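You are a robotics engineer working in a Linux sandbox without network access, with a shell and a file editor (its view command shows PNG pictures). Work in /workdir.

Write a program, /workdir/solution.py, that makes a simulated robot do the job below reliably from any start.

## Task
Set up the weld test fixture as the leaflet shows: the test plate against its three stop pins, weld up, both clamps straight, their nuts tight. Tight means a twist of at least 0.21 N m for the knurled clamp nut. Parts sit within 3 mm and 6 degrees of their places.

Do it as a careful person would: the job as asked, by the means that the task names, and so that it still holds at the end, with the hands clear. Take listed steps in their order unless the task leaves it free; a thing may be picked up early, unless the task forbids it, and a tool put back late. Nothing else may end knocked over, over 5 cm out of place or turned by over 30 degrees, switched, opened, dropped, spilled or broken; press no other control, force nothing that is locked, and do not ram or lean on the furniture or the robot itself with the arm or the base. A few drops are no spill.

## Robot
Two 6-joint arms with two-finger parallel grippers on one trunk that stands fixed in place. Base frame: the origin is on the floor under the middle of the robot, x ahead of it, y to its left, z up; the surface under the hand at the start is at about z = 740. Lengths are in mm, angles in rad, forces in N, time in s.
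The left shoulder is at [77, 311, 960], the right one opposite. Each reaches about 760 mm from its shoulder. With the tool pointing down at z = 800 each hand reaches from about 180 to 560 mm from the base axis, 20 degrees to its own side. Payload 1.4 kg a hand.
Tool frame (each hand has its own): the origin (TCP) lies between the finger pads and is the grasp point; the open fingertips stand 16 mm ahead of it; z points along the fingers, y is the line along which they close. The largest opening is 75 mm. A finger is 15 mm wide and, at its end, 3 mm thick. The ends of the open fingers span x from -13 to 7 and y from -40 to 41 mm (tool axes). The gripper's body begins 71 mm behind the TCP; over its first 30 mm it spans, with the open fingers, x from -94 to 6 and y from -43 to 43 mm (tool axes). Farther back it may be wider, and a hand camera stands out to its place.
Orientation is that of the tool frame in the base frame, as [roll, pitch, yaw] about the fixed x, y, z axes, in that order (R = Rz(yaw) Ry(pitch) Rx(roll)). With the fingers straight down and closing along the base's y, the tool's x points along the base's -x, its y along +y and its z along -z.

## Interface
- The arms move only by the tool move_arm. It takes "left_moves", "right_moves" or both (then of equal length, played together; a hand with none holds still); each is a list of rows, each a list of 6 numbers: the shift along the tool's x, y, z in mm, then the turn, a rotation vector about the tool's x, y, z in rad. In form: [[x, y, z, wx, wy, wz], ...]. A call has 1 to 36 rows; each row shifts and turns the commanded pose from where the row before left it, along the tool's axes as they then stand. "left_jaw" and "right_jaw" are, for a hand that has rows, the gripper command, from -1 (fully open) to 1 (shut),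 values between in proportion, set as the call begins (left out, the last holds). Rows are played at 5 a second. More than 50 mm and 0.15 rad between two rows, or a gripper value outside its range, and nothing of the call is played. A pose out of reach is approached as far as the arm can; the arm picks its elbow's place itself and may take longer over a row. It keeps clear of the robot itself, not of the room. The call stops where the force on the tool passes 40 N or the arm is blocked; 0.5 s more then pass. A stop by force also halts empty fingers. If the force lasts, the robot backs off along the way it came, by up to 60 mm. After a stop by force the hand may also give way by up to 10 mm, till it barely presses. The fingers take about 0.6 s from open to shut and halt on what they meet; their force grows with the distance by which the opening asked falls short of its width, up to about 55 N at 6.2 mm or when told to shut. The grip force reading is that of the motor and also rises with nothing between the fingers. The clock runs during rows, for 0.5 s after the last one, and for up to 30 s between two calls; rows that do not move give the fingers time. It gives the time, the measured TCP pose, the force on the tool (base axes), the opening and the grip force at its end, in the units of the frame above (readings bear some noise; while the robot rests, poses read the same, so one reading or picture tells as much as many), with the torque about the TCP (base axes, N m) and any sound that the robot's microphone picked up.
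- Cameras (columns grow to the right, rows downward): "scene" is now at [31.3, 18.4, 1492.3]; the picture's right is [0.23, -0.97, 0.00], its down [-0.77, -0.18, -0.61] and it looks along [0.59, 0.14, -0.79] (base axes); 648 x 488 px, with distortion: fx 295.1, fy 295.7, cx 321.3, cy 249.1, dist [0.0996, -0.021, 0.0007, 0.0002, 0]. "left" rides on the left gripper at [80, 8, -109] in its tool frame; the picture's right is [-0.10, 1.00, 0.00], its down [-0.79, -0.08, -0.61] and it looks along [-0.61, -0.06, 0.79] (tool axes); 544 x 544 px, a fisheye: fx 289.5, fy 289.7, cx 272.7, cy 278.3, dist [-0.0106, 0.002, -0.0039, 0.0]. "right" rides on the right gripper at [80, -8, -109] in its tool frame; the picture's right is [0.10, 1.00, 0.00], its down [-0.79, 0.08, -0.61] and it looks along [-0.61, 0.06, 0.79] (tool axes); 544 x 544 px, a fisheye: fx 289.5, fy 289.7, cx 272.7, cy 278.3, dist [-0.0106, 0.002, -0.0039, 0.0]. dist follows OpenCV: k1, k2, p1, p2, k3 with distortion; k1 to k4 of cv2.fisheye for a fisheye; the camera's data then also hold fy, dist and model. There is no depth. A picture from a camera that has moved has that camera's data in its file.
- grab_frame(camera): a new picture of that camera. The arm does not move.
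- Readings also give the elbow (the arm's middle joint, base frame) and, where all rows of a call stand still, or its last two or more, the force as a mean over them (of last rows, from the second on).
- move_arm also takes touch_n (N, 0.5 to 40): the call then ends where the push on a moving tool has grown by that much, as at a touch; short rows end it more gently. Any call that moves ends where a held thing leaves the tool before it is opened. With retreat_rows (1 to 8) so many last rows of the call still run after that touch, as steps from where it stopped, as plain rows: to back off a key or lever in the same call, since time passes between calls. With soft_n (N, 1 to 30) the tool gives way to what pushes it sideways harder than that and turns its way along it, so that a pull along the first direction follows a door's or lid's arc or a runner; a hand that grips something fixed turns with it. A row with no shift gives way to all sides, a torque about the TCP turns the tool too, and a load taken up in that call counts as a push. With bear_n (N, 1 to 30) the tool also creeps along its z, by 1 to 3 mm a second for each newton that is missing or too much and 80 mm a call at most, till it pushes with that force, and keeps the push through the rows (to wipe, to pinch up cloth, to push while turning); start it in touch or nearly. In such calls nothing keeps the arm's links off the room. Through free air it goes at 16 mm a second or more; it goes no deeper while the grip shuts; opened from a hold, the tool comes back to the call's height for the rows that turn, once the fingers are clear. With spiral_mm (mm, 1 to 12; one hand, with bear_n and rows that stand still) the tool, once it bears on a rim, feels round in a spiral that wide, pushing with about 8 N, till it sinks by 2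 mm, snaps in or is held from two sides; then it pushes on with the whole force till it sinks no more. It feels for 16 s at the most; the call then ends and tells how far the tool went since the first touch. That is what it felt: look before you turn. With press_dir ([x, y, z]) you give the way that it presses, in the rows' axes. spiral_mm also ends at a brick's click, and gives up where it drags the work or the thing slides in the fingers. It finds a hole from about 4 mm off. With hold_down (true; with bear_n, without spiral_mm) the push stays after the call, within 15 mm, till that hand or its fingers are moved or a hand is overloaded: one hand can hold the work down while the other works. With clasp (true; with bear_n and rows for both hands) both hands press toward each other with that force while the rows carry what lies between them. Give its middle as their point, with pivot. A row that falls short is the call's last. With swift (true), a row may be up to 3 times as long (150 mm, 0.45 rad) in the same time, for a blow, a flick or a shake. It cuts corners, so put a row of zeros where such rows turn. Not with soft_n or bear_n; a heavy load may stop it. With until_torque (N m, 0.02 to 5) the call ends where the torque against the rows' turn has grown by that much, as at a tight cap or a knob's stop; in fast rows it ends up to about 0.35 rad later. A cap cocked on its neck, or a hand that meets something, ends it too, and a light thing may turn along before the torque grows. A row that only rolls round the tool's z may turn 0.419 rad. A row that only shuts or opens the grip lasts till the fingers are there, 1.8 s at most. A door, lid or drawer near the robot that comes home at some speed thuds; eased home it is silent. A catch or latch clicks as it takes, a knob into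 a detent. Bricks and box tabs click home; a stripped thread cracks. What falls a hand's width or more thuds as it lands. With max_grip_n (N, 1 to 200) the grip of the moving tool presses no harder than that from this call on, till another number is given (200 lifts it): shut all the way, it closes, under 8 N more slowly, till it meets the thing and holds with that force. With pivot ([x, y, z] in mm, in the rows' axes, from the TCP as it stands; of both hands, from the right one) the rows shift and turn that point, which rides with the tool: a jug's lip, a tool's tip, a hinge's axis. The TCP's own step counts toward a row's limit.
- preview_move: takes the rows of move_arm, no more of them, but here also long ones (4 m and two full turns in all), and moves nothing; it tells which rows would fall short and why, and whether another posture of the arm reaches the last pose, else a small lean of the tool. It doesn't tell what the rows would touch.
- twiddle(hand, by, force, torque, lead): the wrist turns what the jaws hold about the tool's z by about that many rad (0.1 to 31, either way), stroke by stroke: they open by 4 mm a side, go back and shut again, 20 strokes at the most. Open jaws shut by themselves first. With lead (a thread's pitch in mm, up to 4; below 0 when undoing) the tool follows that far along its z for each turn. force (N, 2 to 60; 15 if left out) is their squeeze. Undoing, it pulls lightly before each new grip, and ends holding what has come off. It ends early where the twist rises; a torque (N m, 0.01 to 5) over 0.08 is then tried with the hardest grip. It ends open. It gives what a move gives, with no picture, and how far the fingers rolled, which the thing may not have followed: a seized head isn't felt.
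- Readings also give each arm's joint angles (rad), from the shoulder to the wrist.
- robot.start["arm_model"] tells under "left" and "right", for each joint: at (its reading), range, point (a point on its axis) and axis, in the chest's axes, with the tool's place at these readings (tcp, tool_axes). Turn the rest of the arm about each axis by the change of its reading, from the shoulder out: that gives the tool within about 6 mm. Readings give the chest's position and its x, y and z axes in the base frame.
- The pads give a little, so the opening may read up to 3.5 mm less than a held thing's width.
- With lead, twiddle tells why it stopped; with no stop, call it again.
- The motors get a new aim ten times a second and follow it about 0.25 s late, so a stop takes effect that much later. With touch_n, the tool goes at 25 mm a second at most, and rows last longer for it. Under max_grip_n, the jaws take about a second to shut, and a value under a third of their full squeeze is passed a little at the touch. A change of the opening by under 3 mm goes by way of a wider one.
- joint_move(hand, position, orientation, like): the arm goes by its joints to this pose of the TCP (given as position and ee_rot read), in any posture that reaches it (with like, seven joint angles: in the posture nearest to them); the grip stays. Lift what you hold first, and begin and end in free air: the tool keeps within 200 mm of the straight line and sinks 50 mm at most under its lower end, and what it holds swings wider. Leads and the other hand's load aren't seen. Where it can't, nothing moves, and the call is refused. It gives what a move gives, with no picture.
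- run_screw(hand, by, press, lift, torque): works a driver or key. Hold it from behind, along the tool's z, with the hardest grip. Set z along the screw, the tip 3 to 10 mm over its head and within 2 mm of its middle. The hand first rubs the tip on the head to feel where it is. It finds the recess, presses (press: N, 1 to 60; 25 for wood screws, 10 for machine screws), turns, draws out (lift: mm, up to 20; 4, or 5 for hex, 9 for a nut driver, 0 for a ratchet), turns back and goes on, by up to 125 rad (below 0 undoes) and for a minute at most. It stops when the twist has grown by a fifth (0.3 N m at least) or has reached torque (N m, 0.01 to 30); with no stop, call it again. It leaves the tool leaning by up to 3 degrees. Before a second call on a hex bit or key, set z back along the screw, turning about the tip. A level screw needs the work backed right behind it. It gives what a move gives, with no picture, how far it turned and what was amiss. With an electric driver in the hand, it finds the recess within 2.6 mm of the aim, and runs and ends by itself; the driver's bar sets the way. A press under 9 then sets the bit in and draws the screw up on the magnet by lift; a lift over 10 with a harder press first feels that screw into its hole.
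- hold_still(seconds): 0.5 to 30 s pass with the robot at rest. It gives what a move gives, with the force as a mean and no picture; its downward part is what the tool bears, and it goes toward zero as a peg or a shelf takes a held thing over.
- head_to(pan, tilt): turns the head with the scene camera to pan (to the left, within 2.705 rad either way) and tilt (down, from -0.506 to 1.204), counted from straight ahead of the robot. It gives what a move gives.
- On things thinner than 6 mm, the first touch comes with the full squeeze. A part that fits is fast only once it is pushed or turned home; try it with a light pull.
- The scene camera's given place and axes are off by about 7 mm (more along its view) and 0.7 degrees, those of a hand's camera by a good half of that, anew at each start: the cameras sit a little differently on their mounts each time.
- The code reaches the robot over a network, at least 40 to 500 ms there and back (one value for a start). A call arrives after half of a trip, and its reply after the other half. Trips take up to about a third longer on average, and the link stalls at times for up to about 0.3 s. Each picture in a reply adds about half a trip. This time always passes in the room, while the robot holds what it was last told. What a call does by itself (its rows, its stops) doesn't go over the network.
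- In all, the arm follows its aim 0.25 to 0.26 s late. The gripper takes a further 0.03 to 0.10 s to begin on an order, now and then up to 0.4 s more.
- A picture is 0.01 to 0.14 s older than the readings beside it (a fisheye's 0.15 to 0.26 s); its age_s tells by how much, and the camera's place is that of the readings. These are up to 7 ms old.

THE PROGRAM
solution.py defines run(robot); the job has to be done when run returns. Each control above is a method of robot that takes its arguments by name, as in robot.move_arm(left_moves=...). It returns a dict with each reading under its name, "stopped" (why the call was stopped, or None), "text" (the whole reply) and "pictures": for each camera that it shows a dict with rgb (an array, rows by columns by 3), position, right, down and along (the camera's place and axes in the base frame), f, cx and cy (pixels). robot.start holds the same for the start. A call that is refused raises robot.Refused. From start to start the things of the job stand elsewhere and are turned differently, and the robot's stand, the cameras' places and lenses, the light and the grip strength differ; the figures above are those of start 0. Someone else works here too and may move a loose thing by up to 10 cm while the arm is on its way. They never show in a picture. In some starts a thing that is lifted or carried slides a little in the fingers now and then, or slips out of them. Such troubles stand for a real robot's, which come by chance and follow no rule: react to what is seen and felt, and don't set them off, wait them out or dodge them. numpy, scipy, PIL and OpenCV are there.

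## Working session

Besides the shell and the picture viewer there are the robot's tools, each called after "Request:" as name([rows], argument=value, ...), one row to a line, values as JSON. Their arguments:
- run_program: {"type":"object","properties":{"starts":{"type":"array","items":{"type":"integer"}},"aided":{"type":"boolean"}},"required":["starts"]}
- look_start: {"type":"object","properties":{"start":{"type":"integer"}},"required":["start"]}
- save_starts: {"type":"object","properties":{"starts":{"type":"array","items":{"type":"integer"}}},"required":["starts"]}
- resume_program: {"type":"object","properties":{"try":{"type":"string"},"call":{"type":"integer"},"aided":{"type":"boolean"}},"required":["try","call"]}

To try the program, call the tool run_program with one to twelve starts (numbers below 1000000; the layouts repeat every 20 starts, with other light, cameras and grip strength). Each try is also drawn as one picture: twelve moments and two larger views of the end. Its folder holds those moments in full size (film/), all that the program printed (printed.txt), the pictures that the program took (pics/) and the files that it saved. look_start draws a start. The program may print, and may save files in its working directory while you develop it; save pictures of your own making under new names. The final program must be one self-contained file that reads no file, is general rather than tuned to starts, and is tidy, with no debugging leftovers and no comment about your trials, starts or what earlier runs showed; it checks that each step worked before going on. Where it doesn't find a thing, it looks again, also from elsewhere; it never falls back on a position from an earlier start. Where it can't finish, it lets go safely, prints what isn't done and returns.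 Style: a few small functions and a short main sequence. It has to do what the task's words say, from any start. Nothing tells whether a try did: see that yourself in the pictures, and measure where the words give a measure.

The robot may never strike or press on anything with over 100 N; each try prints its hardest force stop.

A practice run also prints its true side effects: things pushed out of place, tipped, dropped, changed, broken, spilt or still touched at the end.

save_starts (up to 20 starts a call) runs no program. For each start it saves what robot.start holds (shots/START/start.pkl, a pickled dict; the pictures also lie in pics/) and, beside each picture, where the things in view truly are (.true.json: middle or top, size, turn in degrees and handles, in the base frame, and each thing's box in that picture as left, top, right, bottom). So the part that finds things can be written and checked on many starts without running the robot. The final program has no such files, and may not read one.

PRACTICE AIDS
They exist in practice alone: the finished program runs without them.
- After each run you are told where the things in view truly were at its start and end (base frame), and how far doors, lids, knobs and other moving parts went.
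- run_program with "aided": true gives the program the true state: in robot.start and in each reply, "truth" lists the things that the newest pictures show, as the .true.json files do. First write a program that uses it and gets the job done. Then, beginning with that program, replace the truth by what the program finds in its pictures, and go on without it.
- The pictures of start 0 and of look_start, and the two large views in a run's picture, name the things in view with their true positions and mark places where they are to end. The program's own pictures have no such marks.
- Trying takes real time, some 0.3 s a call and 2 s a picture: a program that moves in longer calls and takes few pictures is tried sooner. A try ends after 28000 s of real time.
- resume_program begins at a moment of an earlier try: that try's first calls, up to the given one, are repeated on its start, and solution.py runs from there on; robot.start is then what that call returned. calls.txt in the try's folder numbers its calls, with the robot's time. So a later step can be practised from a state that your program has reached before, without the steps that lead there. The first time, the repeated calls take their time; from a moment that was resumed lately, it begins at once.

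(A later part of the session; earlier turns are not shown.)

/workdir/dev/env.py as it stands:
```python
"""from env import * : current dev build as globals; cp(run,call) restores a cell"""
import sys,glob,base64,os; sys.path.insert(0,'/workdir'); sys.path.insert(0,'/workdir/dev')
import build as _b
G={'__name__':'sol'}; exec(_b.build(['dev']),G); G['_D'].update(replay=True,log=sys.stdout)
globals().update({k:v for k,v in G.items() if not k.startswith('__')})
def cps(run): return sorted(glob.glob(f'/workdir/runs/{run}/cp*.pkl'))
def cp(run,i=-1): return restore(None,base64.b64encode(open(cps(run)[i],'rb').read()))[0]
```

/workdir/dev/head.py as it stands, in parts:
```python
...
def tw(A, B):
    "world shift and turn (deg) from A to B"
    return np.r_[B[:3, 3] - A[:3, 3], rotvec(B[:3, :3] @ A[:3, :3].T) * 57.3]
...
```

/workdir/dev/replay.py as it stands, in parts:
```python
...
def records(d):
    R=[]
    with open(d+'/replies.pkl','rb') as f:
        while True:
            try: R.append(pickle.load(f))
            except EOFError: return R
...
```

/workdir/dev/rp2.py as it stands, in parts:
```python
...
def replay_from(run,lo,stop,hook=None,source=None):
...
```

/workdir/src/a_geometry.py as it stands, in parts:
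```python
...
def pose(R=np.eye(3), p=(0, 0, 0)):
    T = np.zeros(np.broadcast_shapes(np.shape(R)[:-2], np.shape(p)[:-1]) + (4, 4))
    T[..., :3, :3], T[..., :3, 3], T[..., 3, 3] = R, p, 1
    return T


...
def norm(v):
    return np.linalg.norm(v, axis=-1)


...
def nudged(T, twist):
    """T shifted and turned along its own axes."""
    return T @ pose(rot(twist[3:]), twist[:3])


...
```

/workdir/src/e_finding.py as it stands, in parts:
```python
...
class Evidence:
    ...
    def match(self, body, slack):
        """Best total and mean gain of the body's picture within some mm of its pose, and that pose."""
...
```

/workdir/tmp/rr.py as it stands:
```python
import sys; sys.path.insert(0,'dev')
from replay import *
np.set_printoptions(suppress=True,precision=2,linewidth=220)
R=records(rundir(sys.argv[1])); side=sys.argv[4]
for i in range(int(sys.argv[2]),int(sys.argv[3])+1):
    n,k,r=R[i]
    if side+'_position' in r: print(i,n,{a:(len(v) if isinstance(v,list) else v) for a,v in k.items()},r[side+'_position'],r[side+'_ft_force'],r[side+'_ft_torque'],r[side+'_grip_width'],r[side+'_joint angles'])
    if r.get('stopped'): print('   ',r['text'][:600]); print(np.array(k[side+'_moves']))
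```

View /workdir/tmp/a.png

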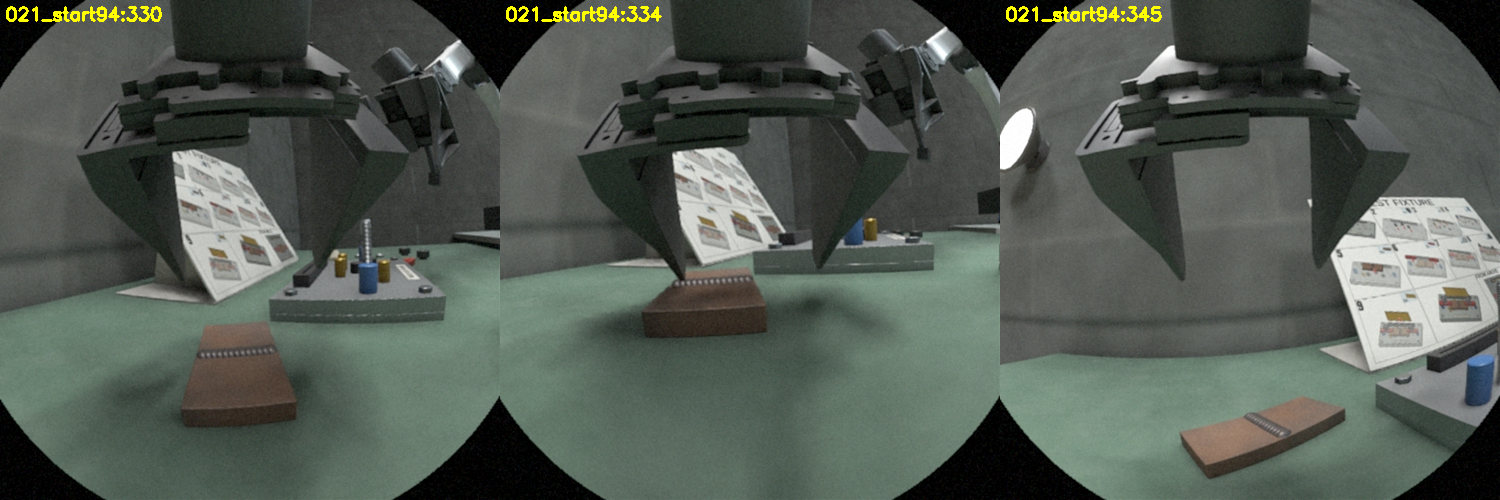

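```bash
cd /workdir && ./lg 021_start94 327 352 XXX; python3 tmp/rr.py 021_start94 328 334 left | cut -c1-200; for d in runs/021_start* runs/020_start6[0-7]; do echo "$d $(grep -B1 -A0 -E '  strokes|after plate' <(grep -E '  stroke|after plate' $d/log.txt) | grep -E 'stroke' | sed 's/^[0-9]* *//' | cut -c1-52 | tr '\n' '|')"; done | cut -c6-200; cat tmp/h1.txt tmp/h2.txt
```

```text
327   look right 0.81/195 [-0.   0.1  0.   0.   0.   0. ]
327   refit post 0.88/75 [ 0.5 -0.5  0.2  0.  -0.  -0. ] [572.7 107.5 762.2]
327   RESULT post [ 0.5 -0.5  0.2  0.  -0.  -0. ]
327 CHECKPOINT post
327 STEP plate [ 0.  0. 14.]
327   plan plate left take 3.2 on 1.6 direct 4.7 from [651 224 744] h-62 t51 to [569  -4 782] h-84 t51 True
328   travel left [647.7 231.3 822.2] top 855 merit 4.0
331   look left False [0. 0. 0. 0. 0. 0.]
331   refit plate 0.83/104 [13.1  0.8  1.1  0.   0.  -0.4] [664.4 225.2 741.1]
331   travel left [660.9 232.1 777.7] top 822 merit 4.0
334   look left False [0. 0. 0. 0. 0. 0.]
334   refit plate 0.40/40 [ 4.9 -6.8 -1.1  0.   0.  -0.4] [669.3 218.4 739.9]
334 TROUBLE the plate is not where it was ['do_step', 'set_plate', 'bring', 'grip']
336   travel left [260. 460. 990.] top 990 merit 8.0
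338   travel right [ 260. -460.  990.] top 990 merit 10.0
342   presence [('shield', '0.53'), ('rack', '0.88'), ('clamp', '0.74'), ('clamp', '0.74'), ('nut', '0.48'), ('nut', '0.41'), ('washer', '0.29'), ('washer', '0.20')]
344   find washer [('0.23', array([ 588., -354.]))]
344   MOVED washer [-0.1  0.2  0.   0.   0.  -0.1]
345   travel left [603.8 225.2 865.4] top 990 merit 8.0
348   look left 0.82/64 [ 1.4  0.6  0.8  0.1 -0.1  0.1]
348   refit plate 0.73/109 [-8.6 -3.4 -3.8  0.  -0.  -0.2] [655.8 221.8 737.2]
348   plan plate left take 6.3 on 2.7 direct 9.0 from [651 231 742] h-63 t51 to [568   6 783] h-82 t52 True
348   travel left [647.7 237.6 819.4] top 866 merit 8.0
351   look left False [0. 0. 0. 0. 0. 0.]
351   refit plate 0.19/24 [-9.9  6.5 -0.5 -0.   0.   1.8] [645.9 228.3 736.7]
351 TROUBLE the plate is not where it was ['do_step', 'set_plate', 'bring', 'grip']
328 move_arm {'left_moves': 2, 'left_jaw': -0.9466666666666668} [568.3, 112.1, 803.3] [3.1, -0.6, -0.8] [-0.03, 0.0, -0.03] 72.9 [0.237, 0.845, 0.0, 1.471, 0.215, 1.054, -0.517]
329 move_arm {'left_moves': 14} [645.8, 227.1, 809.8] [11.8, 1.6, -1.5] [0.02, 0.05, 0.02] 72.9 [-0.03, 1.325, 0.0, 0.492, 0.951, 0.803, -0.932]
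330 hold_still {'seconds': 0.5} [647.0, 227.0, 810.2] [10.5, 0.8, -1.6] [0.02, 0.11, 0.03] 72.9 [-0.03, 1.325, 0.0, 0.492, 0.944, 0.803, -0.932]
332 move_arm {'left_moves': 5} [649.7, 226.6, 761.9] [6.9, 0.3, -4.0] [0.0, 0.07, 0.02] 72.9 [-0.028, 1.485, 0.0, 0.354, 0.946, 0.803, -0.942]
333 hold_still {'seconds': 0.5} [652.5, 226.8, 765.4] [5.9, 0.6, -3.0] [0.01, 0.05, 0.02] 72.9 [-0.028, 1.48, 0.0, 0.353, 0.937, 0.803, -0.942]
021_start82 strokes left 41.0 [ 42. -91.]|stroke 18 h 0.0 [ 3.1  1.4 -0.6 -1.2 -0.3  2.2] 0.79|strokes right 37.0 [ 84. -35.]|stroke 19 h 0.0 [ 2.9  1.9 -5.4 -1.1 -0.4  3.9] 0.87|
021_start87 strokes left 37.0 [ 42. -91.]|stroke 18 h 0.0 [ 2.3  0.5 -3.6 -0.4 -0.4  2.9] 0.58|strokes right 33.0 [ 91. -42.]|stroke 17 h 0.0 [13.5  7.7 -2.9  0.4 -2.   1.4] 0.54|
021_start88 strokes left 37.0 [ 35. -84.]|stroke 19 h 0.0 [ 3.5  0.8  0.9 -0.4 -0.1  2.8] 0.57|strokes right 41.0 [ 91. -42.]|stroke 18 h 0.0 [-0.9  0.6 -3.3 -0.6 -0.3  2.7] 0.66|
021_start90 strokes left 45.0 [ 42. -84.]|stroke 20 h 0.0 [ 0.3  2.1  0.2 -1.9 -1.4  2.3] 0.51|strokes right 37.0 [ 91. -42.]|stroke 18 h 0.0 [ 0.6 -1.6  4.9 -0.2 -0.9  2.8] 0.66|
021_start91 strokes left 41.0 [ 35. -84.]|stroke 21 h 0.0 [ 2.1  2.1 -2.1 -1.1 -0.2  1.5] 0.44|strokes right 45.0 [ 84. -42.]|stroke 18 h 0.0 [-4.1  0.1  4.1 -1.2 -0.6  2.9] 0.69|
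021_start92 strokes left 45.0 [ 42. -91.]|stroke 17 h 0.0 [ 0.9  0.6 -2.3  0.5  1.2  1.7] 0.61|strokes right 45.0 [ 91. -42.]|stroke 20 h 0.0 [-1.6  1.7 -7.  -0.3 -1.3  2.3] 0.56|
021_start93 strokes left 45.0 [ 42. -77.]|stroke 19 h 0.0 [ 4.7  0.6  0.3 -1.2  0.8  2.6] 0.69|strokes right 57.0 [ 84. -28.]|stroke 21 h 0.0 [ 3.1  4.4  2.2 -0.7 -1.4  2.1] 0.61|
021_start94 strokes left 41.0 [ 35. -77.]|stroke 20 h 0.0 [ 0.5  0.4 -9.4 -0.8  0.1  2.9] 0.52|strokes right 37.0 [ 84. -35.]|stroke 18 h 0.1 [-1.2  1.9 -1.2 -1.  -0.3  2.4] 0.55|
021_start95 strokes left 45.0 [ 42. -91.]|stroke 20 h 0.0 [-4.3 -5.3 16.6 -0.5 -0.4 26.5] 0.03|strokes right 41.0 [ 91. -42.]|stroke 17 h 0.0 [ 0.9  3.7  0.8 -0.3 -2.2  2.7] 0.88|
021_start97 strokes left 41.0 [ 42. -91.]|stroke 19 h 0.0 [ 3.2 -0.   3.8 -0.6 -0.9  3. ] 0.6 |strokes right 33.0 [ 84. -42.]|stroke 18 h 0.0 [ 1.3 -0.3 -1.2 -0.2 -0.7  2.8] 0.67|
021_start98 strokes left 41.0 [ 42. -84.]|stroke 20 h 0.0 [15.6 -6.7 17.5 -1.5 -3.9  0.4] -0.0|strokes right 41.0 [ 91. -42.]|stroke 17 h 0.0 [ 2.2  2.2  1.6 -1.1 -0.4  3. ] 0.65|
021_start99 strokes left 41.0 [ 42. -77.]|stroke 19 h 0.0 [-0.1  1.9 -1.8 -0.7  0.2  2.4] 0.64|strokes right 53.0 [ 77. -28.]|stroke 24 h 0.0 [ 3.1  0.6 -2.1 -0.8  0.1  3.2] 0.76|
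020_start60 strokes left 45.0 [ 42. -77.]|stroke 19 h 0.0 [ 1.5  1.3  2.1 -0.9  0.5  1.7] 0.52|strokes right 57.0 [ 70. -21.]|stroke 26 h 0.0 [-1.4  0.4  2.6  0.3 -0.4  2.8] 0.63|
020_start61 strokes left 25.0 [ 63. -91.]|stroke 17 h 0.0 [ 1.6 -2.7 -0.  -0.1 -1.   1.9] 0.37|strokes left 45.0 [ 28. -91.]|stroke 19 h 0.0 [-4.1 -0.6  1.  -0.1  0.7  3.3] 0.62|
020_start62 
020_start63 strokes left 41.0 [ 56. -91.]|stroke 16 h 0.0 [ 3.7  0.6  1.7 -0.9 -1.1  3.8] 0.81|strokes right 45.0 [ 91. -35.]|stroke 18 h 0.0 [ 3.9  4.1 -3.3 -1.  -0.8  2.7] 0.7 |
020_start64 strokes left 37.0 [ 42. -91.]|stroke 18 h 0.0 [ 7.2 -0.9  3.3 -2.3 -1.1  3.9] 1.01|strokes right 45.0 [ 91. -42.]|stroke 17 h 0.0 [ 2.1  1.9 -4.3 -0.9 -1.   1.3] 0.52|
020_start65 strokes left 33.0 [ 56. -77.]|stroke 18 h 0.0 [ 0.5 -1.5 -4.9 -0.4 -0.4  3.4] 0.84|strokes right 57.0 [ 91. -28.]|stroke 19 h 0.0 [-0.2  2.2 -5.  -1.3  1.2  1.4] 0.57|
020_start66 strokes left 41.0 [ 42. -91.]|stroke 17 h 0.0 [ 6.5  0.1  1.1 -2.7 -0.8  3.3] 0.91|strokes right 37.0 [ 84. -35.]|stroke 19 h 0.0 [ 0.5 -1.7 -2.7 -0.7 -0.1  4.7] 0.89|
020_start67 strokes left 41.0 [ 42. -91.]|stroke 20 h 0.0 [10.  -1.8 -0.9 -1.8 -1.8  0.9] 0.32|strokes right 33.0 [ 91. -42.]|stroke 18 h 0.0 [ 7.8  3.4 -3.   0.1 -1.8  3.7] 0.87|
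```

```bash
cd /workdir && ./lg 021_start95 700 725; ./lg 021_start98 690 712; ./lg 021_start87 735 756; for d in runs/021_start*; do echo "${d:14} $(grep -E '  stroke' $d/log.txt | awk '/strokes/{printf "| "} /stroke /{if ($5<0.7) printf "%s ", $(NF-1)}')"; done; python3 tmp/rr.py 021_start94 740 746 left | cut -c1-200; grep -n "def \|class " dev/*.py | grep -i "note\|fitted\|Rec\|checkp\|restore"; cat build.py
```

```text
700   refit nut 0.91/72 [-0.  -0.3 -0.   0.   0.  -0. ] [569.6  83.7 810. ]
701   stroke 12 h 2.0 [-2.4  1.7  4.8  0.7  0.2  0.8] 0.0 30.4
703   stroke 13 h 1.5 [-1.9  2.5  5.4  0.9 -0.2  0.8] 0.08 31.2
705   stroke 14 h 0.9 [-1.9  2.7  5.4  0.9 -0.1  1.3] 0.08 30.4
708   refit nut 0.75/59 [-0.  -0.3  0.   0.  -0.  -0. ] [569.6  83.7 808.4]
709   stroke 15 h 0.4 [-3.8  1.1  5.7  0.   0.1  0.6] 0.0 30.8
711   stroke 16 h 0.1 [-3.4  1.4  6.5 -0.   0.2  1.1] 0.13 30.8
713   stroke 17 h 0.0 [-2.5  2.6  5.5 -0.1  0.4  1.9] 0.35 30.2
716   refit nut 0.84/63 [-0.1 -0.2 -0.5  0.  -0.  -0. ] [569.5  83.8 807.5]
717   stroke 18 h 0.0 [ 1.4  0.6  8.2 -0.7 -0.7  2.4] 0.38 30.2
719   stroke 19 h 0.0 [-1.2  1.7  6.6 -0.1 -0.1  1.6] 0.25 30.4
721 STOPPED stopped in row 17 (left hand): the held thing left the tool; the commanded pose is now the measured one
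721   stroke 20 h 0.0 [-4.3 -5.3 16.6 -0.5 -0.4 26.5] 0.03 0.0
690   stroke 13 h 2.1 [ 1.  -0.5  4.2  0.3 -0.1  0.1] 0.05 30.4
692   stroke 14 h 1.6 [1.2 0.2 4.2 0.4 0.1 0.6] 0.13 30.4
695   refit nut 0.80/65 [-0.1 -0.5 -0.   0.  -0.   0. ] [581.4  81.2 809. ]
696   stroke 15 h 1.0 [ 1.3 -0.4  5.   0.5  0.1  0.5] 0.08 30.4
698   stroke 16 h 0.5 [0.2 0.9 5.  0.2 0.3 0.2] 0.1 30.5
700   stroke 17 h 0.2 [0.6 0.5 5.2 0.2 0.3 0.4] 0.06 30.9
703   refit nut 0.75/62 [-0.4 -0.6  0.   0.  -0.   0. ] [581.1  81.  808. ]
704   stroke 18 h 0.0 [1.2 1.5 5.8 0.2 0.3 1.4] 0.47 30.5
706   stroke 19 h 0.0 [ 3.  -0.1  6.3 -0.3  0.2  1.8] 0.45 30.9
708 STOPPED stopped in row 18 (left hand): the held thing left the tool; the commanded pose is now the measured one
708   stroke 20 h 0.0 [15.6 -6.7 17.5 -1.5 -3.9  0.4] -0.02 0.0
736   stroke 10 h 3.5 [ 1.3  0.3 -2.9 -0.2  0.3  0.2] 0.12 30.5
738   stroke 11 h 2.9 [ 1.5  0.4 -3.7 -0.5  0.6  0.3] 0.09 31.4
741   refit nut 0.68/55 [ 0.5 -0.7 -0.   0.   0.  -0. ] [586.8 -75.9 810.3]
742   stroke 12 h 2.3 [ 1.9 -0.2 -3.1 -0.5  0.5  0.1] 0.1 30.5
744   stroke 13 h 1.8 [ 2.   0.2 -2.8 -0.3  0.7  0.4] -0.05 31.1
746   stroke 14 h 1.2 [ 3.1 -0.3 -2.3 -0.9  0.7  0.3] 0.08 31.1
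749   refit nut 0.67/49 [ 0.5 -0.6 -0.   0.   0.   0. ] [586.9 -75.8 808.7]
750   stroke 15 h 0.7 [ 2.3  0.2 -4.  -0.2  0.9  0.1] 0.05 30.5
752   stroke 16 h 0.1 [ 2.7  2.9 -4.9 -0.4  0.7  0.9] 0.27 31.1
754   stroke 17 h 0.0 [13.5  7.7 -2.9  0.4 -2.   1.4] 0.54 28.6
82 | 0.08 0.06 0.32 0.79 | 0.13 0.16 0.87 
87 | 0.1 0.07 0.33 0.58 | 0.27 0.54 
88 | 0.11 0.05 0.57 | 0.37 0.48 0.66 
90 | 0.12 0.06 0.36 0.46 0.51 | 0.13 0.14 0.34 0.66 
91 | 0.11 0.3 0.5 0.42 0.44 | 0.22 0.69 
92 | 0.08 0.09 0.61 | 0.07 0.18 0.29 0.41 0.43 0.56 
93 | 0.11 0.2 0.69 | 0.09 0.12 0.13 0.21 0.61 
94 | 0.06 0.09 0.52 | 0.12 0.55 
95 | 0.0 0.13 0.35 0.38 0.25 0.03 | 0.1 0.4 0.88 
97 | 0.08 0.09 0.31 0.47 0.6 | 0.24 0.67 
98 | 0.1 0.06 0.47 0.45 -0.02 | 0.4 0.65 
99 | 0.09 0.12 0.64 | 0.12 0.11 0.04 0.11 0.21 0.34 0.76 
740 hold_still {'seconds': 0.5} [566.8, 80.1, 817.6] [-3.3, 2.7, 0.0] [-0.02, 0.03, -0.01] 44.4 [0.527, 1.134, 0.0, 0.773, 0.967, 2.183, 1.009]
742 move_arm {'left_moves': 28, 'max_grip_n': 32, 'left_jaw': 1.0} [570.1, 88.0, 816.6] [-7.1, 1.0, 0.4] [0.05, 0.24, 0.05] 31.1 [0.278, 1.103, 0.0, 0.84, 0.901, 0.974, -0.941]
743 move_arm {'left_moves': 28, 'left_jaw': -0.17333333333333334} [567.3, 80.6, 816.9] [-3.9, 4.6, 0.3] [-0.03, 0.01, -0.04] 44.0 [0.525, 1.129, 0.0, 0.787, 0.955, 2.18, 1.012]
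744 move_arm {'left_moves': 28, 'max_grip_n': 32, 'left_jaw': 1.0} [570.5, 88.3, 814.4] [-4.6, 0.3, 0.3] [0.16, 0.2, 0.03] 30.7 [0.278, 1.115, 0.0, 0.826, 0.911, 0.977, -0.942]
745 move_arm {'left_moves': 28, 'left_jaw': -0.17333333333333334} [567.3, 79.9, 816.5] [-4.4, 2.8, 1.0] [-0.05, 0.0, -0.05] 44.8 [0.529, 1.141, 0.0, 0.763, 0.972, 2.189, 1.016]
746 move_arm {'left_moves': 28, 'max_grip_n': 32, 'left_jaw': 1.0} [570.5, 87.7, 814.8] [12.3, -2.5, 0.2] [0.14, 0.08, 0.12] 31.4 [0.276, 1.112, 0.0, 0.833, 0.904, 0.967, -0.946]
dev/env.py:7:def cp(run,i=-1): return restore(None,base64.b64encode(open(cps(run)[i],'rb').read()))[0]
dev/head.py:6:def note(*a):
dev/head.py:12:def fitted(fit, views, bodies, of_camera): pass
dev/head.py:14:class _Rec:
dev/head.py:39:def checkpoint(cell, tag, **extra):
dev/head.py:43:def restore(robot, data):
dev/replay.py:4:def records(d):
dev/replay.py:51:        def fitted(fit,views,bodies,cam):
dev/rp2.py:24:        def fitted(fit,views,bodies,cam):
"""build.py final | dev [extra.py] [resume RUNDIR CALL]"""
import sys,glob,re,base64
src=''.join(open(f).read() for f in sorted(glob.glob('/workdir/src/*.py')))
a=sys.argv[1:]
def build(a):
    if a[0]=='final': return re.sub(r'^ *#D .*\n','',src,flags=re.M)
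    s=re.sub(r'^( *)#D ',r'\1',src,flags=re.M)+'\n\n'+open('/workdir/dev/head.py').read()+'\nRESUME=None\n'
    if 'resume' in a:
        i=a.index('resume'); d=glob.glob(f'/workdir/runs/{a[i+1]}*')[0]
        s+=f'RESUME={base64.b64encode(open(f"{d}/cp{int(a[i+2]):04d}.pkl","rb").read())!r}\n_D["n"]=_D["n0"]={int(a[i+2])}\n'
    for f in a:
        if f.endswith('.py'): s+='\n'+open(f).read()
    return s+'''
_run=run
def run(robot):
    try: _run(_Rec(robot))
    except Exception: note(_tb.format_exc()); print('CRASH', _tb.format_exc()[-300:])
'''
if __name__=='__main__': open('/workdir/solution.py','w').write(build(a))
```

```bash
cd /workdir && sed -n 742,744p runs/021_start94/calls.txt | cut -c1-300; cat dev/head.py | sed -n 1,40p; cat tmp/rr.py; cat tmp/h1.txt tmp/h2.txt
```

```text
742 1688.5 s move_arm
743 1695.1 s move_arm
744 1702.0 s move_arm
# ---- development harness
import pickle as _pickle, time as _time, os as _os, traceback as _tb
np.set_printoptions(suppress=True, precision=1, linewidth=200)
U6 = np.array([1, 1, 1, 57.3, 57.3, 57.3])
_D = dict(n=0, log=None, cell=None)
def note(*a):
    if _D['log'] is None: _D['log'] = open(_D.get('logname', 'log.txt'), 'w')
    print(_D['n'], *a, file=_D['log'], flush=True)
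def tw(A, B):
    "world shift and turn (deg) from A to B"
    return np.r_[B[:3, 3] - A[:3, 3], rotvec(B[:3, :3] @ A[:3, :3].T) * 57.3]
def fitted(fit, views, bodies, of_camera): pass
def inject(robot, name, k): pass
class _Rec:
    def __init__(s, robot):
        s.r, s.start, s.Refused, s.f = robot, robot.start, robot.Refused, open('replies.pkl', 'wb')
        s.dump('start', {}, robot.start)
    def dump(s, name, k, reply):
        if isinstance(reply, dict):
            reply = dict(reply, pictures={c: dict(p, rgb=None) for c, p in reply.get('pictures', {}).items()})
        _pickle.dump((name, k, reply), s.f); s.f.flush()
    def __getattr__(s, name):
        def call(**k):
            _D['n'] += 1
            try: reply = inject(s.r, name, k) or getattr(s.r, name)(**k)
            except s.Refused as e:
                s.dump(name, k, str(e)); note('REFUSED', name, e); raise
            s.dump(name, k, reply)
            if reply.get('stopped'): note('STOPPED', reply['stopped'])
            for l in reply.get('text', '').split('\n'):
                if 'sound' in l.lower() or 'heard' in l.lower(): note('SOUND', l)
            return reply
        return call
class _P(_pickle.Pickler):
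    def persistent_id(s, o):
        if type(o).__name__ in ('_Rec', 'Replay'): return ('robot',)
        if isinstance(o, type) and globals().get(o.__name__) is o and o.__name__ != 'Rotation': return ('class', o.__name__)
        if isinstance(o, Solid): return ('solid',)
def checkpoint(cell, tag, **extra):
    note('CHECKPOINT', tag)
import sys; sys.path.insert(0,'dev')
from replay import *
np.set_printoptions(suppress=True,precision=2,linewidth=220)
R=records(rundir(sys.argv[1])); side=sys.argv[4]
for i in range(int(sys.argv[2]),int(sys.argv[3])+1):
    n,k,r=R[i]
    if side+'_position' in r: print(i,n,{a:(len(v) if isinstance(v,list) else v) for a,v in k.items()},r[side+'_position'],r[side+'_ft_force'],r[side+'_ft_torque'],r[side+'_grip_width'],r[side+'_joint angles'])
    if r.get('stopped'): print('   ',r['text'][:600]); print(np.array(k[side+'_moves']))
```

```bash
cd /workdir && cat > tmp/d1.py <<'E'
import sys; sys.path.insert(0,'dev')
from env import *
from replay import records,rundir
import re
np.set_printoptions(precision=2)
seqs=[]
for d in sorted(glob.glob('runs/021_start*')):
    R=records(d); L=open(d+'/log.txt').read().split('\n'); cur=None
    for l in L:
        if '  strokes' in l: cur=[d,l.split()[2],[]]; seqs.append(cur)
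        elif '  stroke ' in l: cur[2].append(int(l.split()[0]))
    for s in seqs:
        if s[0]==d: s.append(R[s[2][0]+1:s[2][-5]+1])
def reading(r,side): return pose(Rotation.from_euler("xyz", r[side + "_ee_rot"]).as_matrix(), r[side + "_position"])
def misses(s,f):
    side=s[1]; C=None; out=[]
    for n,k,r in s[3]:
        if n!='move_arm': continue
        if C is None: C=reading(r,side); continue
        for row in k[side+'_moves']: C=f(C,np.array(row))
        if 'max_grip_n' not in k: out.append(tw(C,reading(r,side)))
    return np.array(out)
H={'exact':nudged,'r.1':lambda C,r:nudged(C,np.r_[r[:3].round(1),r[3:].round(3)]),'r.01':lambda C,r:nudged(C,np.r_[r[:3].round(2),r[3:].round(4)]),
 'r.1b':lambda C,r:nudged(C,np.r_[r[:3].round(1),r[3:]])}
for h,f in H.items(): print(h,np.sqrt(np.mean([misses(s,f).var(0) for s in seqs],0)))
for s in seqs:
    m=misses(s,nudged); print(s[0][-2:],s[1],len(m),m[-3:].mean(0)-m[:3].mean(0), np.diff(m,axis=0).std(0))
E
export OMP_NUM_THREADS=1 OPENBLAS_NUM_THREADS=1; python3 tmp/d1.py
```

```text
exact [0.77 0.77 1.14 0.14 0.14 0.14]
r.1 [0.41 0.43 0.52 0.31 0.46 0.47]
r.01 [0.77 0.77 1.14 0.15 0.15 0.14]
r.1b [0.41 0.43 0.52 0.14 0.14 0.14]
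82 left 13 [ 0.68  2.56 -0.07 -0.02  0.14 -0.2 ] [0.53 0.65 0.56 0.09 0.19 0.24]
82 right 14 [ 0.81 -0.1  -3.6   0.13 -0.07 -0.11] [0.56 0.63 0.67 0.18 0.24 0.27]
87 left 13 [-0.47 -0.59 -3.45 -0.08 -0.04  0.21] [0.76 0.44 0.65 0.14 0.17 0.21]
87 right 12 [ 3.55  2.37 -2.07  0.2   0.02 -0.07] [0.68 0.43 0.72 0.17 0.2  0.07]
88 left 14 [ 1.44 -0.84  1.77 -0.2  -0.08 -0.13] [0.32 0.56 0.59 0.23 0.14 0.24]
88 right 13 [-1.64 -1.43 -1.09  0.35  0.09 -0.02] [0.34 0.33 0.43 0.18 0.24 0.18]
90 left 15 [-2.19  0.58 -1.86 -0.31 -0.28  0.2 ] [0.65 0.72 0.68 0.25 0.31 0.12]
90 right 13 [-0.83 -1.67  3.4   0.18 -0.03 -0.03] [0.77 1.06 1.39 0.17 0.22 0.11]
91 left 16 [ 0.71  3.04 -0.55 -0.   -0.13 -0.05] [0.48 0.58 0.53 0.21 0.18 0.24]
91 right 13 [-1.94 -0.95  1.79  0.14 -0.24 -0.32] [0.48 0.47 0.61 0.21 0.16 0.15]
92 left 25 [ 2.48 -3.45 -1.41 -0.02  0.14 -0.24] [0.63 0.65 0.98 0.22 0.24 0.22]
92 right 15 [-2.04 -1.25 -4.86  0.2  -0.12  0.19] [0.81 0.7  0.72 0.12 0.1  0.15]
93 left 14 [3.56 0.36 0.63 0.03 0.05 0.18] [0.55 0.41 0.61 0.25 0.13 0.17]
93 right 16 [-0.38  1.89  0.03  0.04 -0.15  0.21] [0.64 0.49 0.69 0.17 0.21 0.14]
94 left 15 [-0.7   1.01 -6.35  0.04 -0.23  0.19] [0.75 0.73 1.18 0.31 0.13 0.18]
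94 right 13 [-0.12  2.46  0.64 -0.26 -0.05  0.09] [0.45 0.56 0.58 0.15 0.26 0.12]
95 left 15 [-1.61 -0.77  5.5  -0.17 -0.39  0.19] [0.74 1.02 0.94 0.23 0.16 0.16]
95 right 12 [-1.27  0.09 -1.    0.23  0.25  0.04] [0.41 0.64 0.66 0.13 0.14 0.17]
97 left 14 [ 0.11 -0.49  2.15 -0.1  -0.2   0.49] [0.45 0.36 0.63 0.18 0.21 0.15]
97 right 13 [ 0.4  -0.45 -0.4   0.13 -0.12  0.1 ] [0.25 0.42 0.69 0.17 0.18 0.25]
98 left 15 [ 0.25 -0.89  4.32  0.09  0.31 -0.14] [0.41 0.61 0.77 0.2  0.11 0.18]
98 right 12 [ 2.47  0.73  1.68 -0.18  0.11  0.16] [0.59 0.82 0.53 0.18 0.18 0.17]
99 left 14 [ 0.15 -0.77 -0.18 -0.34 -0.02  0.24] [0.6  0.78 0.78 0.21 0.27 0.1 ]
99 right 19 [ 3.17 -3.97 -0.54 -0.46  0.36 -0.17] [0.73 0.37 1.02 0.17 0.24 0.18]
```

```bash
cd /workdir && cat > tmp/d2.py <<'E'
import sys; sys.path.insert(0,'dev')
from rp2 import *
def hook(g):
    A=g['Cell'].anchor
    def anchor(self,view,spread,frame=None):
        T=view.T.copy(); h=[x.T.copy() for x in view.hands]
        f=g['Fit']([view],[self.fixture],self.things,spread*3,of_camera=True,frame=frame); print(g['_D']['n'],'wide %.2f/%d'%(f.share,f.count),f.change*g['U6'],spread*g['U6'])
        view.T=T
        for x,t in zip(view.hands,h): x.T=t
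        a=self.left; print('   q',g['inverse'](a.reading,1)[0].round(3).tolist(),'true',a.T[:3,3],'read',a.reading[:3,3],'cmd',a.command[:3,3],g['inverse'](a.command,1)[0].round(3).tolist())
        return A(self,view,spread,frame)
    g['Cell'].anchor=anchor
replay_from('021_start94',328,352,hook)
E
export OMP_NUM_THREADS=1 OPENBLAS_NUM_THREADS=1; python3 tmp/d2.py; ./lg 021_start90 558 780 "travel|watch|CHECKP|presence|MOVED|find |look" | cut -c1-150
```

```text
331 wide 0.85/99 [  4.  -13.2  -3.2   0.1   0.2   0.1] [1.1 1.1 1.1 0.2 0.2 0.2]
   q [-0.031, 1.336, 0.479, 0.953, 0.804, -0.937] true [646.6 233.6 816.8] read [646.8 228.1 807.3] cmd [648.  227.1 812.3] [-0.029, 1.335, 0.464, 0.964, 0.804, -0.94]
334 wide 0.53/41 [ 1.6 -0.6  0.3  0.4 -0.9 -0.2] [1.2 1.1 1.2 0.2 0.2 0.2]
   q [-0.03, 1.508, 0.307, 0.962, 0.804, -0.947] true [651.8 233.7 771.6] read [652.1 228.  762.3] cmd [651.1 226.8 763.7] [-0.028, 1.501, 0.314, 0.964, 0.803, -0.945]
Trying again: the plate is not where it was.
342 wide 0.94/90 [ 6.6  0.4 -9.3 -0.1  0.3 -0.1] [12.  12.   3.   0.1  0.1  0.7]
   q [-0.548, 0.154, 1.652, 1.432, 1.57, -0.564] true [261.1 461.6 986.9] read [263.3 451.4 986.3] cmd [262.2 450.1 989.5] [-0.538, 0.162, 1.636, 1.456, 1.584, -0.549]
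344 wide 0.93/90 [ 6.7  0.4 -9.4 -0.1  0.3 -0.2] [12.  12.   3.   0.1  0.1  0.7]
   q [-0.548, 0.154, 1.652, 1.432, 1.57, -0.564] true [261.1 461.6 986.9] read [263.3 451.4 986.3] cmd [262.2 450.1 989.5] [-0.538, 0.162, 1.636, 1.456, 1.584, -0.549]
348 wide 0.84/65 [-1.5 -0.6  1.9 -0.4 -0.2  0.2] [1.  1.1 1.1 0.2 0.2 0.2]
   q [0.175, 0.655, 1.87, -0.421, 1.71, 0.065] true [604.3 224.7 866.8] read [610.3 223.5 845. ] cmd [609.3 222.  844. ] [0.178, 0.656, 1.861, -0.4, 1.716, 0.075]
351 wide 0.28/35 [-3.3 -3.7  0.7 -0.3  0.2 -0.2] [1.1 1.1 1.2 0.2 0.2 0.2]
   q [-0.048, 1.378, 0.383, 1.022, 0.797, -0.98] true [647.7 240.8 819.4] read [648.3 237.8 809.9] cmd [647.2 235.4 809.5] [-0.045, 1.376, 0.39, 1.02, 0.794, -0.97]
Trying again: the plate is not where it was.
558   short 0.9
559   short 1.0
560   short 0.8
561   pushed [ 1.4  0.1 -4.1  0.   0.7  0.1] [-6.7 -1.8  2.1]
565   refit clamp 0.74/97 [ 1.2  0.1 -0.   0.   0.  -1.9] [558.7 -86.5 788. ]
565   refit clamp 0.74/97 [ 1.2  0.1 -0.   0.   0.   1.4] [558.7 -86.5 788. ]
565   clamp [ 1.2  0.1 -0.   0.   0.   1.4]
565   RESULT clamp [ 1.2  0.1 -0.   0.   0.   1.4]
565 STEP washer [ 0. 78. 38.]
565   freedom 5.0
565   plan washer right take 1.8 on 1.1 direct 2.9 from [ 591 -435  743] h-18 t39 to [557  69 803] h42 t39 True
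569   refit washer 0.00/0 [0. 0. 0. 0. 0. 0.] [ 590.5 -434.8  740. ]
569 TROUBLE the washer is not where it was ['do_step', 'set_round', 'bring', 'grip']
597   refit washer 0.00/0 [0. 0. 0. 0. 0. 0.] [ 590.5 -434.8  740. ]
603   pin down washer 0.60 [ 575.1 -319.2  742.6] [ 37.8  13.  -91.7]
603   FOUND [ 576.6 -318.7  739. ] [-37.8 -13.   91.7]
603   freedom 5.0
603   plan washer right take 4.5 on 4.9 direct 732.9 from [ 575 -319  741] h18 t51 to [399  -1 743] h48 t27 False
607   refit washer 0.47/38 [-1.6  0.3  0.5 -0.8  1.3 -0. ] [ 575.  -318.4  739.5]
610   refit washer 0.40/34 [-0.9 -0.5 -0.3 -0.1 -0.7 -0. ] [ 574.1 -319.   739.2]
612   at grasp [ 0.1 -0.1  1.6 -0.   0.  -0.1] [ 0.3 -0.2  1. ]
613   closed [-0.  -0.1  1.4 -0.   0.  -0.2] [-1.5 -0.2  1.6] 20.7
616   set down [ 0.2 -0.4  2.1 -0.4  0.2  0.2] [-5.6 -5.4 12.9]
618   plan washer right take 0.8 on 1.1 direct 2.0 from [400   0 743] h48 t39 to [557  69 803] h42 t39 True
622   refit washer 0.66/54 [ 1.6  1.   0.1 -0.   0.  -0. ] [401.6   1.  740.1]
625   refit washer 0.59/47 [ 0.3  0.9 -0.5 -0.  -0.  -0. ] [402.    1.9 739.5]
628   at grasp [ 1.2 -0.2  0.  -0.1 -0.3 -0.1] [-1.2 -1.7  2.5]
629   closed [ 0.9  1.   0.7 -0.2 -0.3  0.1] [-2.1 -2.7  3.3] 20.7
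635   measure washer 3 10 0 0.44/32 [-0.6 -1.7 -1.1 -0.2  0.  -0. ]
639 TROUBLE the washer has shifted in the fingers ['do_step', 'set_round', 'mate', 'steady', 'measure']
642   set down [-0.1 -0.5 -1.4 -0.3  0.2 -0.1] [-1.1 -1.6  1. ]
651   refit washer 0.59/45 [-2.5 -0.5  0.4 -0.   0.  -0. ] [399.5   1.3 739.9]
658   pin down washer 0.68 [398.7   1.1 743.8] [  5.1   1.3 -99.9]
658   FOUND [398.9   1.2 739.8] [-5.1 -1.3 99.9]
658   plan washer right take 0.9 on 1.1 direct 2.1 from [399   1 743] h33 t42 to [557  69 803] h42 t39 True
663   refit washer 0.58/49 [-0.7 -0.6  0.5 -0.4  1.5 -0. ] [398.3   0.6 740.3]
666   refit washer 0.50/39 [-0.2  0.1 -0.6 -0.   1.8 -0. ] [398.1   0.6 739.7]
668   at grasp [ 0.6 -0.3 -0.   0.  -0.3 -0.2] [ 0.7 -1.1  2.9]
669   closed [ 0.8  0.   0.  -0.1 -0.1 -0.1] [-2.3 -0.7  1.6] 21.6
675 TROUBLE the washer has shifted in the fingers ['do_step', 'set_round', 'mate', 'hover', 'measure']
678   set down [ 0.9  1.3 -0.8 -0.2  0.   0. ] [-2.9 -1.5  3. ]
687   refit washer 0.48/36 [ 1.4  2.1  0.8 -0.2  0.  -0. ] [399.5   2.7 740.4]
694   pin down washer 0.66 [400.4   3.  743.9] [  5.7   0.8 -99.8]
694   FOUND [400.6   3.1 739.9] [-5.7 -0.8 99.8]
694   plan washer right take 0.9 on 1.1 direct 2.1 from [400   3 743] h33 t42 to [557  69 803] h42 t39 True
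699   refit washer 0.70/59 [-0.4 -0.3  0.9  1.2  1.  -0. ] [400.2   2.8 740.8]
702   refit washer 0.51/40 [-1.7 -1.6 -0.2 -1.3  2.4  0. ] [398.5   1.2 740.6]
704   at grasp [-0.  -0.3  1.  -0.3  0.1 -0. ] [-1.9 -2.1  1.4]
705   closed [-0.3  0.2  1.   0.  -0.   0.1] [-0.2  0.7 -1.3] 21.0
711   measure washer 1.5 0 0 0.51/36 [ 3.7  1.9 -0.6 -0.1  0.2 -0. ]
715   measure washer 0.7 0 0 0.45/33 [ 0.2  0.5 -0.2 -0.1  0.1  0. ]
715   hover [-2.4  0.3 30.5 -0.3  0.8  0. ] [4.8 3.2 0.2]
716   rub 26.30000007190988 [0. 0.] [ 2.2  2.7 27.   0.4 -0.4 -0. ] [5.7 4.4 3.3]
717   rub 26.30000007190988 [-2. -2.] [ 2.8  2.  27.8  0.8 -1.  -0.1] [7.6 5.5 3.4]
718   rub 26.30000007190988 [-4. -4.] [ 0.8  0.2 27.7  1.  -1.2  0. ] [3.1 3.2 1.1]
719   rub 26.30000007190988 [-4.8 -4.2] [-0.6 -0.3 27.5  0.9 -1.2 -0. ] [6.7 4.9 2. ]
720   rub 26.30000007190988 [-2.8 -3.9] [-0.8 -0.9 26.6  0.5 -0.7  0. ] [-6.4 -4.7  0.8]
721   rub 26.30000007190988 [-0.8 -2.9] [ 0.9 -0.8 27.   0.6 -0.5  0.1] [-3.  -1.4  1.7]
722   rub 26.30000007190988 [ 0.1 -2.2] [ 1.1 -1.  26.2  0.5 -0.5 -0.1] [-2.7 -1.8  1.8]
723   rub 4 [0. 0.] [ 0.5 -0.5  1.  -0.1 -0.3 -0.2] [ 0.6 -0.9  1.4]
728   refit washer 0.54/58 [-0.5  0.4  0.1  0.   0.  -0. ] [556.9  69.9 800.1]
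728   RESULT washer [-0.5  0.4  0.1  0.   0.  -0. ]
728 STEP washer [  0. -78.  38.]
728   plan washer left take 0.8 on 1.1 direct 2.0 from [ 359 -265  743] h-60 t42 to [557 -87 803] h-36 t42 True
734   refit washer 0.54/43 [-4.   0.1  0.5  0.   0.   0. ] [ 354.7 -265.1  740.5]
737   refit washer 0.36/28 [ 0.   0.8 -0.5  0.   0.  -0. ] [ 354.8 -264.3  740. ]
737 TROUBLE the washer is not where it was ['do_step', 'set_round', 'bring', 'grip']
747   refit washer 0.73/56 [ 2.9 -2.5 -0.6  0.   0.  -0. ] [ 357.6 -267.6  739.8]
747   plan washer left take 0.9 on 1.1 direct 2.0 from [ 358 -268  743] h-60 t42 to [557 -87 803] h-36 t42 True
753   refit washer 0.55/46 [-2.7  2.8  0.8 -0.   0.  -0. ] [ 354.9 -264.8  740.6]
756   refit washer 0.44/34 [-0.5  0.6 -0.1  0.  -0.   0. ] [ 354.3 -264.3  740.4]
756 TROUBLE the washer is not where it was ['do_step', 'set_round', 'bring', 'grip']
767   refit washer 0.62/48 [ 2.  -1.3 -0.6  0.   0.  -0. ] [ 356.8 -266.2  740. ]
778   pin down washer 0.45 [ 356.7 -265.9  742.9] [  3.8   0.8 -99.9]
778   FOUND [ 356.9 -265.9  738.9] [-3.8 -0.8 99.9]
778   plan washer right take 2.4 on 1.2 direct 3.6 from [ 356 -266  742] h11 t32 to [557 -87 803] h24 t30 True
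```

```bash
cd /workdir && cat > tmp/d3.py <<'E'
import sys; sys.path.insert(0,'dev')
from replay import *
import re
rows=[]
for d in sorted(glob.glob('runs/02[01]_start*')):
    R=records(d)
    for l in open(d+'/log.txt'):
        m=re.match(r'(\d+)   look (\w+) (\S+) \[(.*)\]',l)
        if not m: continue
        n=int(m[1]); s=m[2]; rs=[R[i][2] for i in range(n,0,-1) if isinstance(R[i][2],dict) and s+'_position' in R[i][2]][:2]
        rows.append((rs[0][s+'_joint angles'][3],m[3]!='False',np.linalg.norm(np.array(m[4].split(),float)[:3]),np.linalg.norm(np.subtract(rs[0][s+'_position'],rs[1][s+'_position'])),d[-2:],n,s,rs[0][s+'_joint angles'],rs[0][s+'_ft_force']))
A=np.array([r[:4] for r in rows],float)
for lo,hi in zip((0,.4,.5,.55,.6,.65,.7,.8,1,1.5),(.4,.5,.55,.6,.65,.7,.8,1,1.5,3)):
    k=(A[:,0]>=lo)&(A[:,0]<hi); a=k&(A[:,1]>0)
    if k.any(): print(lo,hi,k.sum(),'anch %.2f'%A[k,1].mean(),'corr',np.percentile(A[a,2],[50,90,100]).round(1) if a.any() else '','moving',np.percentile(A[k,3],[50,90,100]).round(1))
for r in rows:
    if r[0]<.56: print(r[4:7],r[1],round(r[2],1),round(r[3],1),r[7],r[8])
E
python3 tmp/d3.py | cut -c1-150 | head -60; rm -f tmp/a.png; export OMP_NUM_THREADS=1 OPENBLAS_NUM_THREADS=1; python3 dev/rp2.py 021_start90 728 757
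```

```text
0 0.4 5 anch 0.40 corr [1.8 2.8 3.1] moving [1.4 4.5 4.5]
0.4 0.5 7 anch 0.57 corr [1.5 2.  2. ] moving [0.9 3.3 5.7]
0.5 0.55 7 anch 1.00 corr [1.1 2.3 2.8] moving [0.1 1.5 2. ]
0.55 0.6 62 anch 0.85 corr [0.5 2.8 7.7] moving [0.1 0.8 1.9]
0.6 0.65 78 anch 0.87 corr [0.9 2.4 5. ] moving [0.1 0.7 2. ]
0.65 0.7 208 anch 0.89 corr [0.7 1.8 4.6] moving [0.1 0.8 2.4]
0.7 0.8 718 anch 0.92 corr [0.7 1.8 3.9] moving [0.1 0.6 2.5]
0.8 1 820 anch 0.93 corr [0.6 1.5 3.4] moving [0.1 0.6 3.4]
1 1.5 1380 anch 0.96 corr [ 0.3  1.3 14.9] moving [0.1 0.2 2. ]
1.5 3 2258 anch 0.94 corr [ 0.6  1.9 27.4] moving [0.1 0.2 1.5]
('60', 524, 'right') True 1.5 1.2 [0.042, 1.299, 0.0, 0.527, 1.028, 0.794, -1.056] [8.7, 0.6, -0.8]
('60', 527, 'right') True 0.5 0.1 [0.037, 1.401, 0.0, 0.504, 0.948, 0.787, -1.068] [2.9, 0.3, 1.5]
('61', 763, 'right') True 2.9 0.0 [0.836, 1.365, 0.0, 0.552, 0.99, 2.505, -1.946] [0.3, 1.0, -1.4]
('61', 855, 'right') True 1.1 0.1 [-0.171, 1.344, 0.0, 0.517, 1.072, 0.358, -1.3] [1.7, -0.7, 1.3]
('64', 792, 'right') True 0.9 0.1 [-0.365, 1.342, 0.0, 0.456, 1.244, 0.421, -1.424] [-1.6, 1.7, 0.4]
('65', 282, 'left') True 2.1 0.1 [-0.279, 1.379, 0.0, 0.559, 0.717, 0.862, -0.785] [2.8, 1.8, 0.8]
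('65', 1008, 'right') True 0.6 0.1 [-0.161, 1.447, 0.0, 0.328, 0.873, 0.37, -1.065] [-1.1, 0.6, 2.0]
('66', 281, 'left') False 0.0 0.1 [0.304, 1.239, 0.0, 0.55, 0.955, 2.213, 1.051] [-6.1, 3.0, -0.3]
('67', 914, 'right') True 1.8 0.9 [-0.346, 1.311, 0.0, 0.492, 1.302, 0.405, -1.635] [-6.2, 4.7, 1.1]
('76', 299, 'left') True 2.0 0.0 [-0.093, 1.307, 0.0, 0.499, 0.826, 0.874, -0.906] [-2.8, 0.1, 1.1]
('76', 302, 'left') True 0.5 0.0 [-0.087, 1.389, 0.0, 0.527, 0.716, 0.873, -0.913] [-3.3, 0.3, 0.7]
('79', 282, 'left') False 0.0 1.9 [-0.103, 1.279, 0.0, 0.55, 0.686, 0.852, -0.831] [-11.4, -1.9, 1.0]
('79', 854, 'right') False 0.0 1.7 [0.356, 1.346, 0.0, 0.461, 0.806, 2.642, 0.972] [3.4, 1.1, 0.2]
('82', 306, 'left') True 2.8 0.1 [0.012, 1.253, 0.0, 0.532, 1.222, 0.82, -1.497] [-7.4, -0.6, -0.1]
('87', 124, 'right') True 7.7 1.9 [0.117, 1.108, 0.0, 0.553, 0.963, 0.684, -1.037] [-12.4, -0.6, -1.1]
('87', 128, 'right') True 0.1 0.0 [0.117, 1.11, 0.0, 0.552, 0.965, 0.684, -1.037] [-10.8, -0.7, -0.8]
('87', 136, 'right') True 0.1 0.0 [0.117, 1.11, 0.0, 0.552, 0.965, 0.684, -1.037] [-6.5, 1.0, 0.1]
('94', 331, 'left') False 0.0 1.3 [-0.03, 1.325, 0.0, 0.492, 0.944, 0.803, -0.932] [10.5, 0.8, -1.6]
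('94', 334, 'left') False 0.0 4.5 [-0.028, 1.48, 0.0, 0.353, 0.937, 0.803, -0.942] [5.9, 0.6, -3.0]
('94', 351, 'left') False 0.0 5.7 [-0.045, 1.361, 0.0, 0.41, 1.009, 0.796, -0.976] [8.4, 0.9, -0.9]
('94', 364, 'left') True 1.0 2.0 [-0.051, 1.3, 0.0, 0.536, 0.944, 0.791, -0.97] [8.9, 0.2, 0.1]
('94', 367, 'left') False 0.0 4.5 [-0.047, 1.511, 0.0, 0.267, 0.983, 0.777, -0.963] [-3.0, 1.1, 2.6]
('95', 833, 'right') True 2.0 0.3 [-0.267, 1.295, 0.0, 0.508, 0.75, 0.332, -1.112] [-0.6, 0.4, -0.8]
('99', 515, 'right') True 3.1 1.4 [0.023, 1.354, 0.0, 0.367, 1.344, 0.698, -1.569] [-6.0, 0.4, 1.2]
('99', 518, 'right') True 1.2 0.0 [0.028, 1.421, 0.0, 0.424, 1.23, 0.695, -1.58] [-6.1, -0.2, 1.0]
('99', 832, 'right') False 0.0 0.1 [0.349, 1.234, 0.0, 0.552, 0.756, 2.615, 0.883] [5.3, 2.5, -1.0]
('99', 835, 'right') False 0.0 0.1 [0.351, 1.412, 0.0, 0.319, 0.866, 2.63, 0.956] [-2.8, -1.4, 2.0]
Trying again: the washer is not where it was.
Trying again: the washer has shifted in the fingers.
Trying again: the washer has shifted in the fingers.
Trying again: the washer is not where it was.
Trying again: the washer is not where it was.
```

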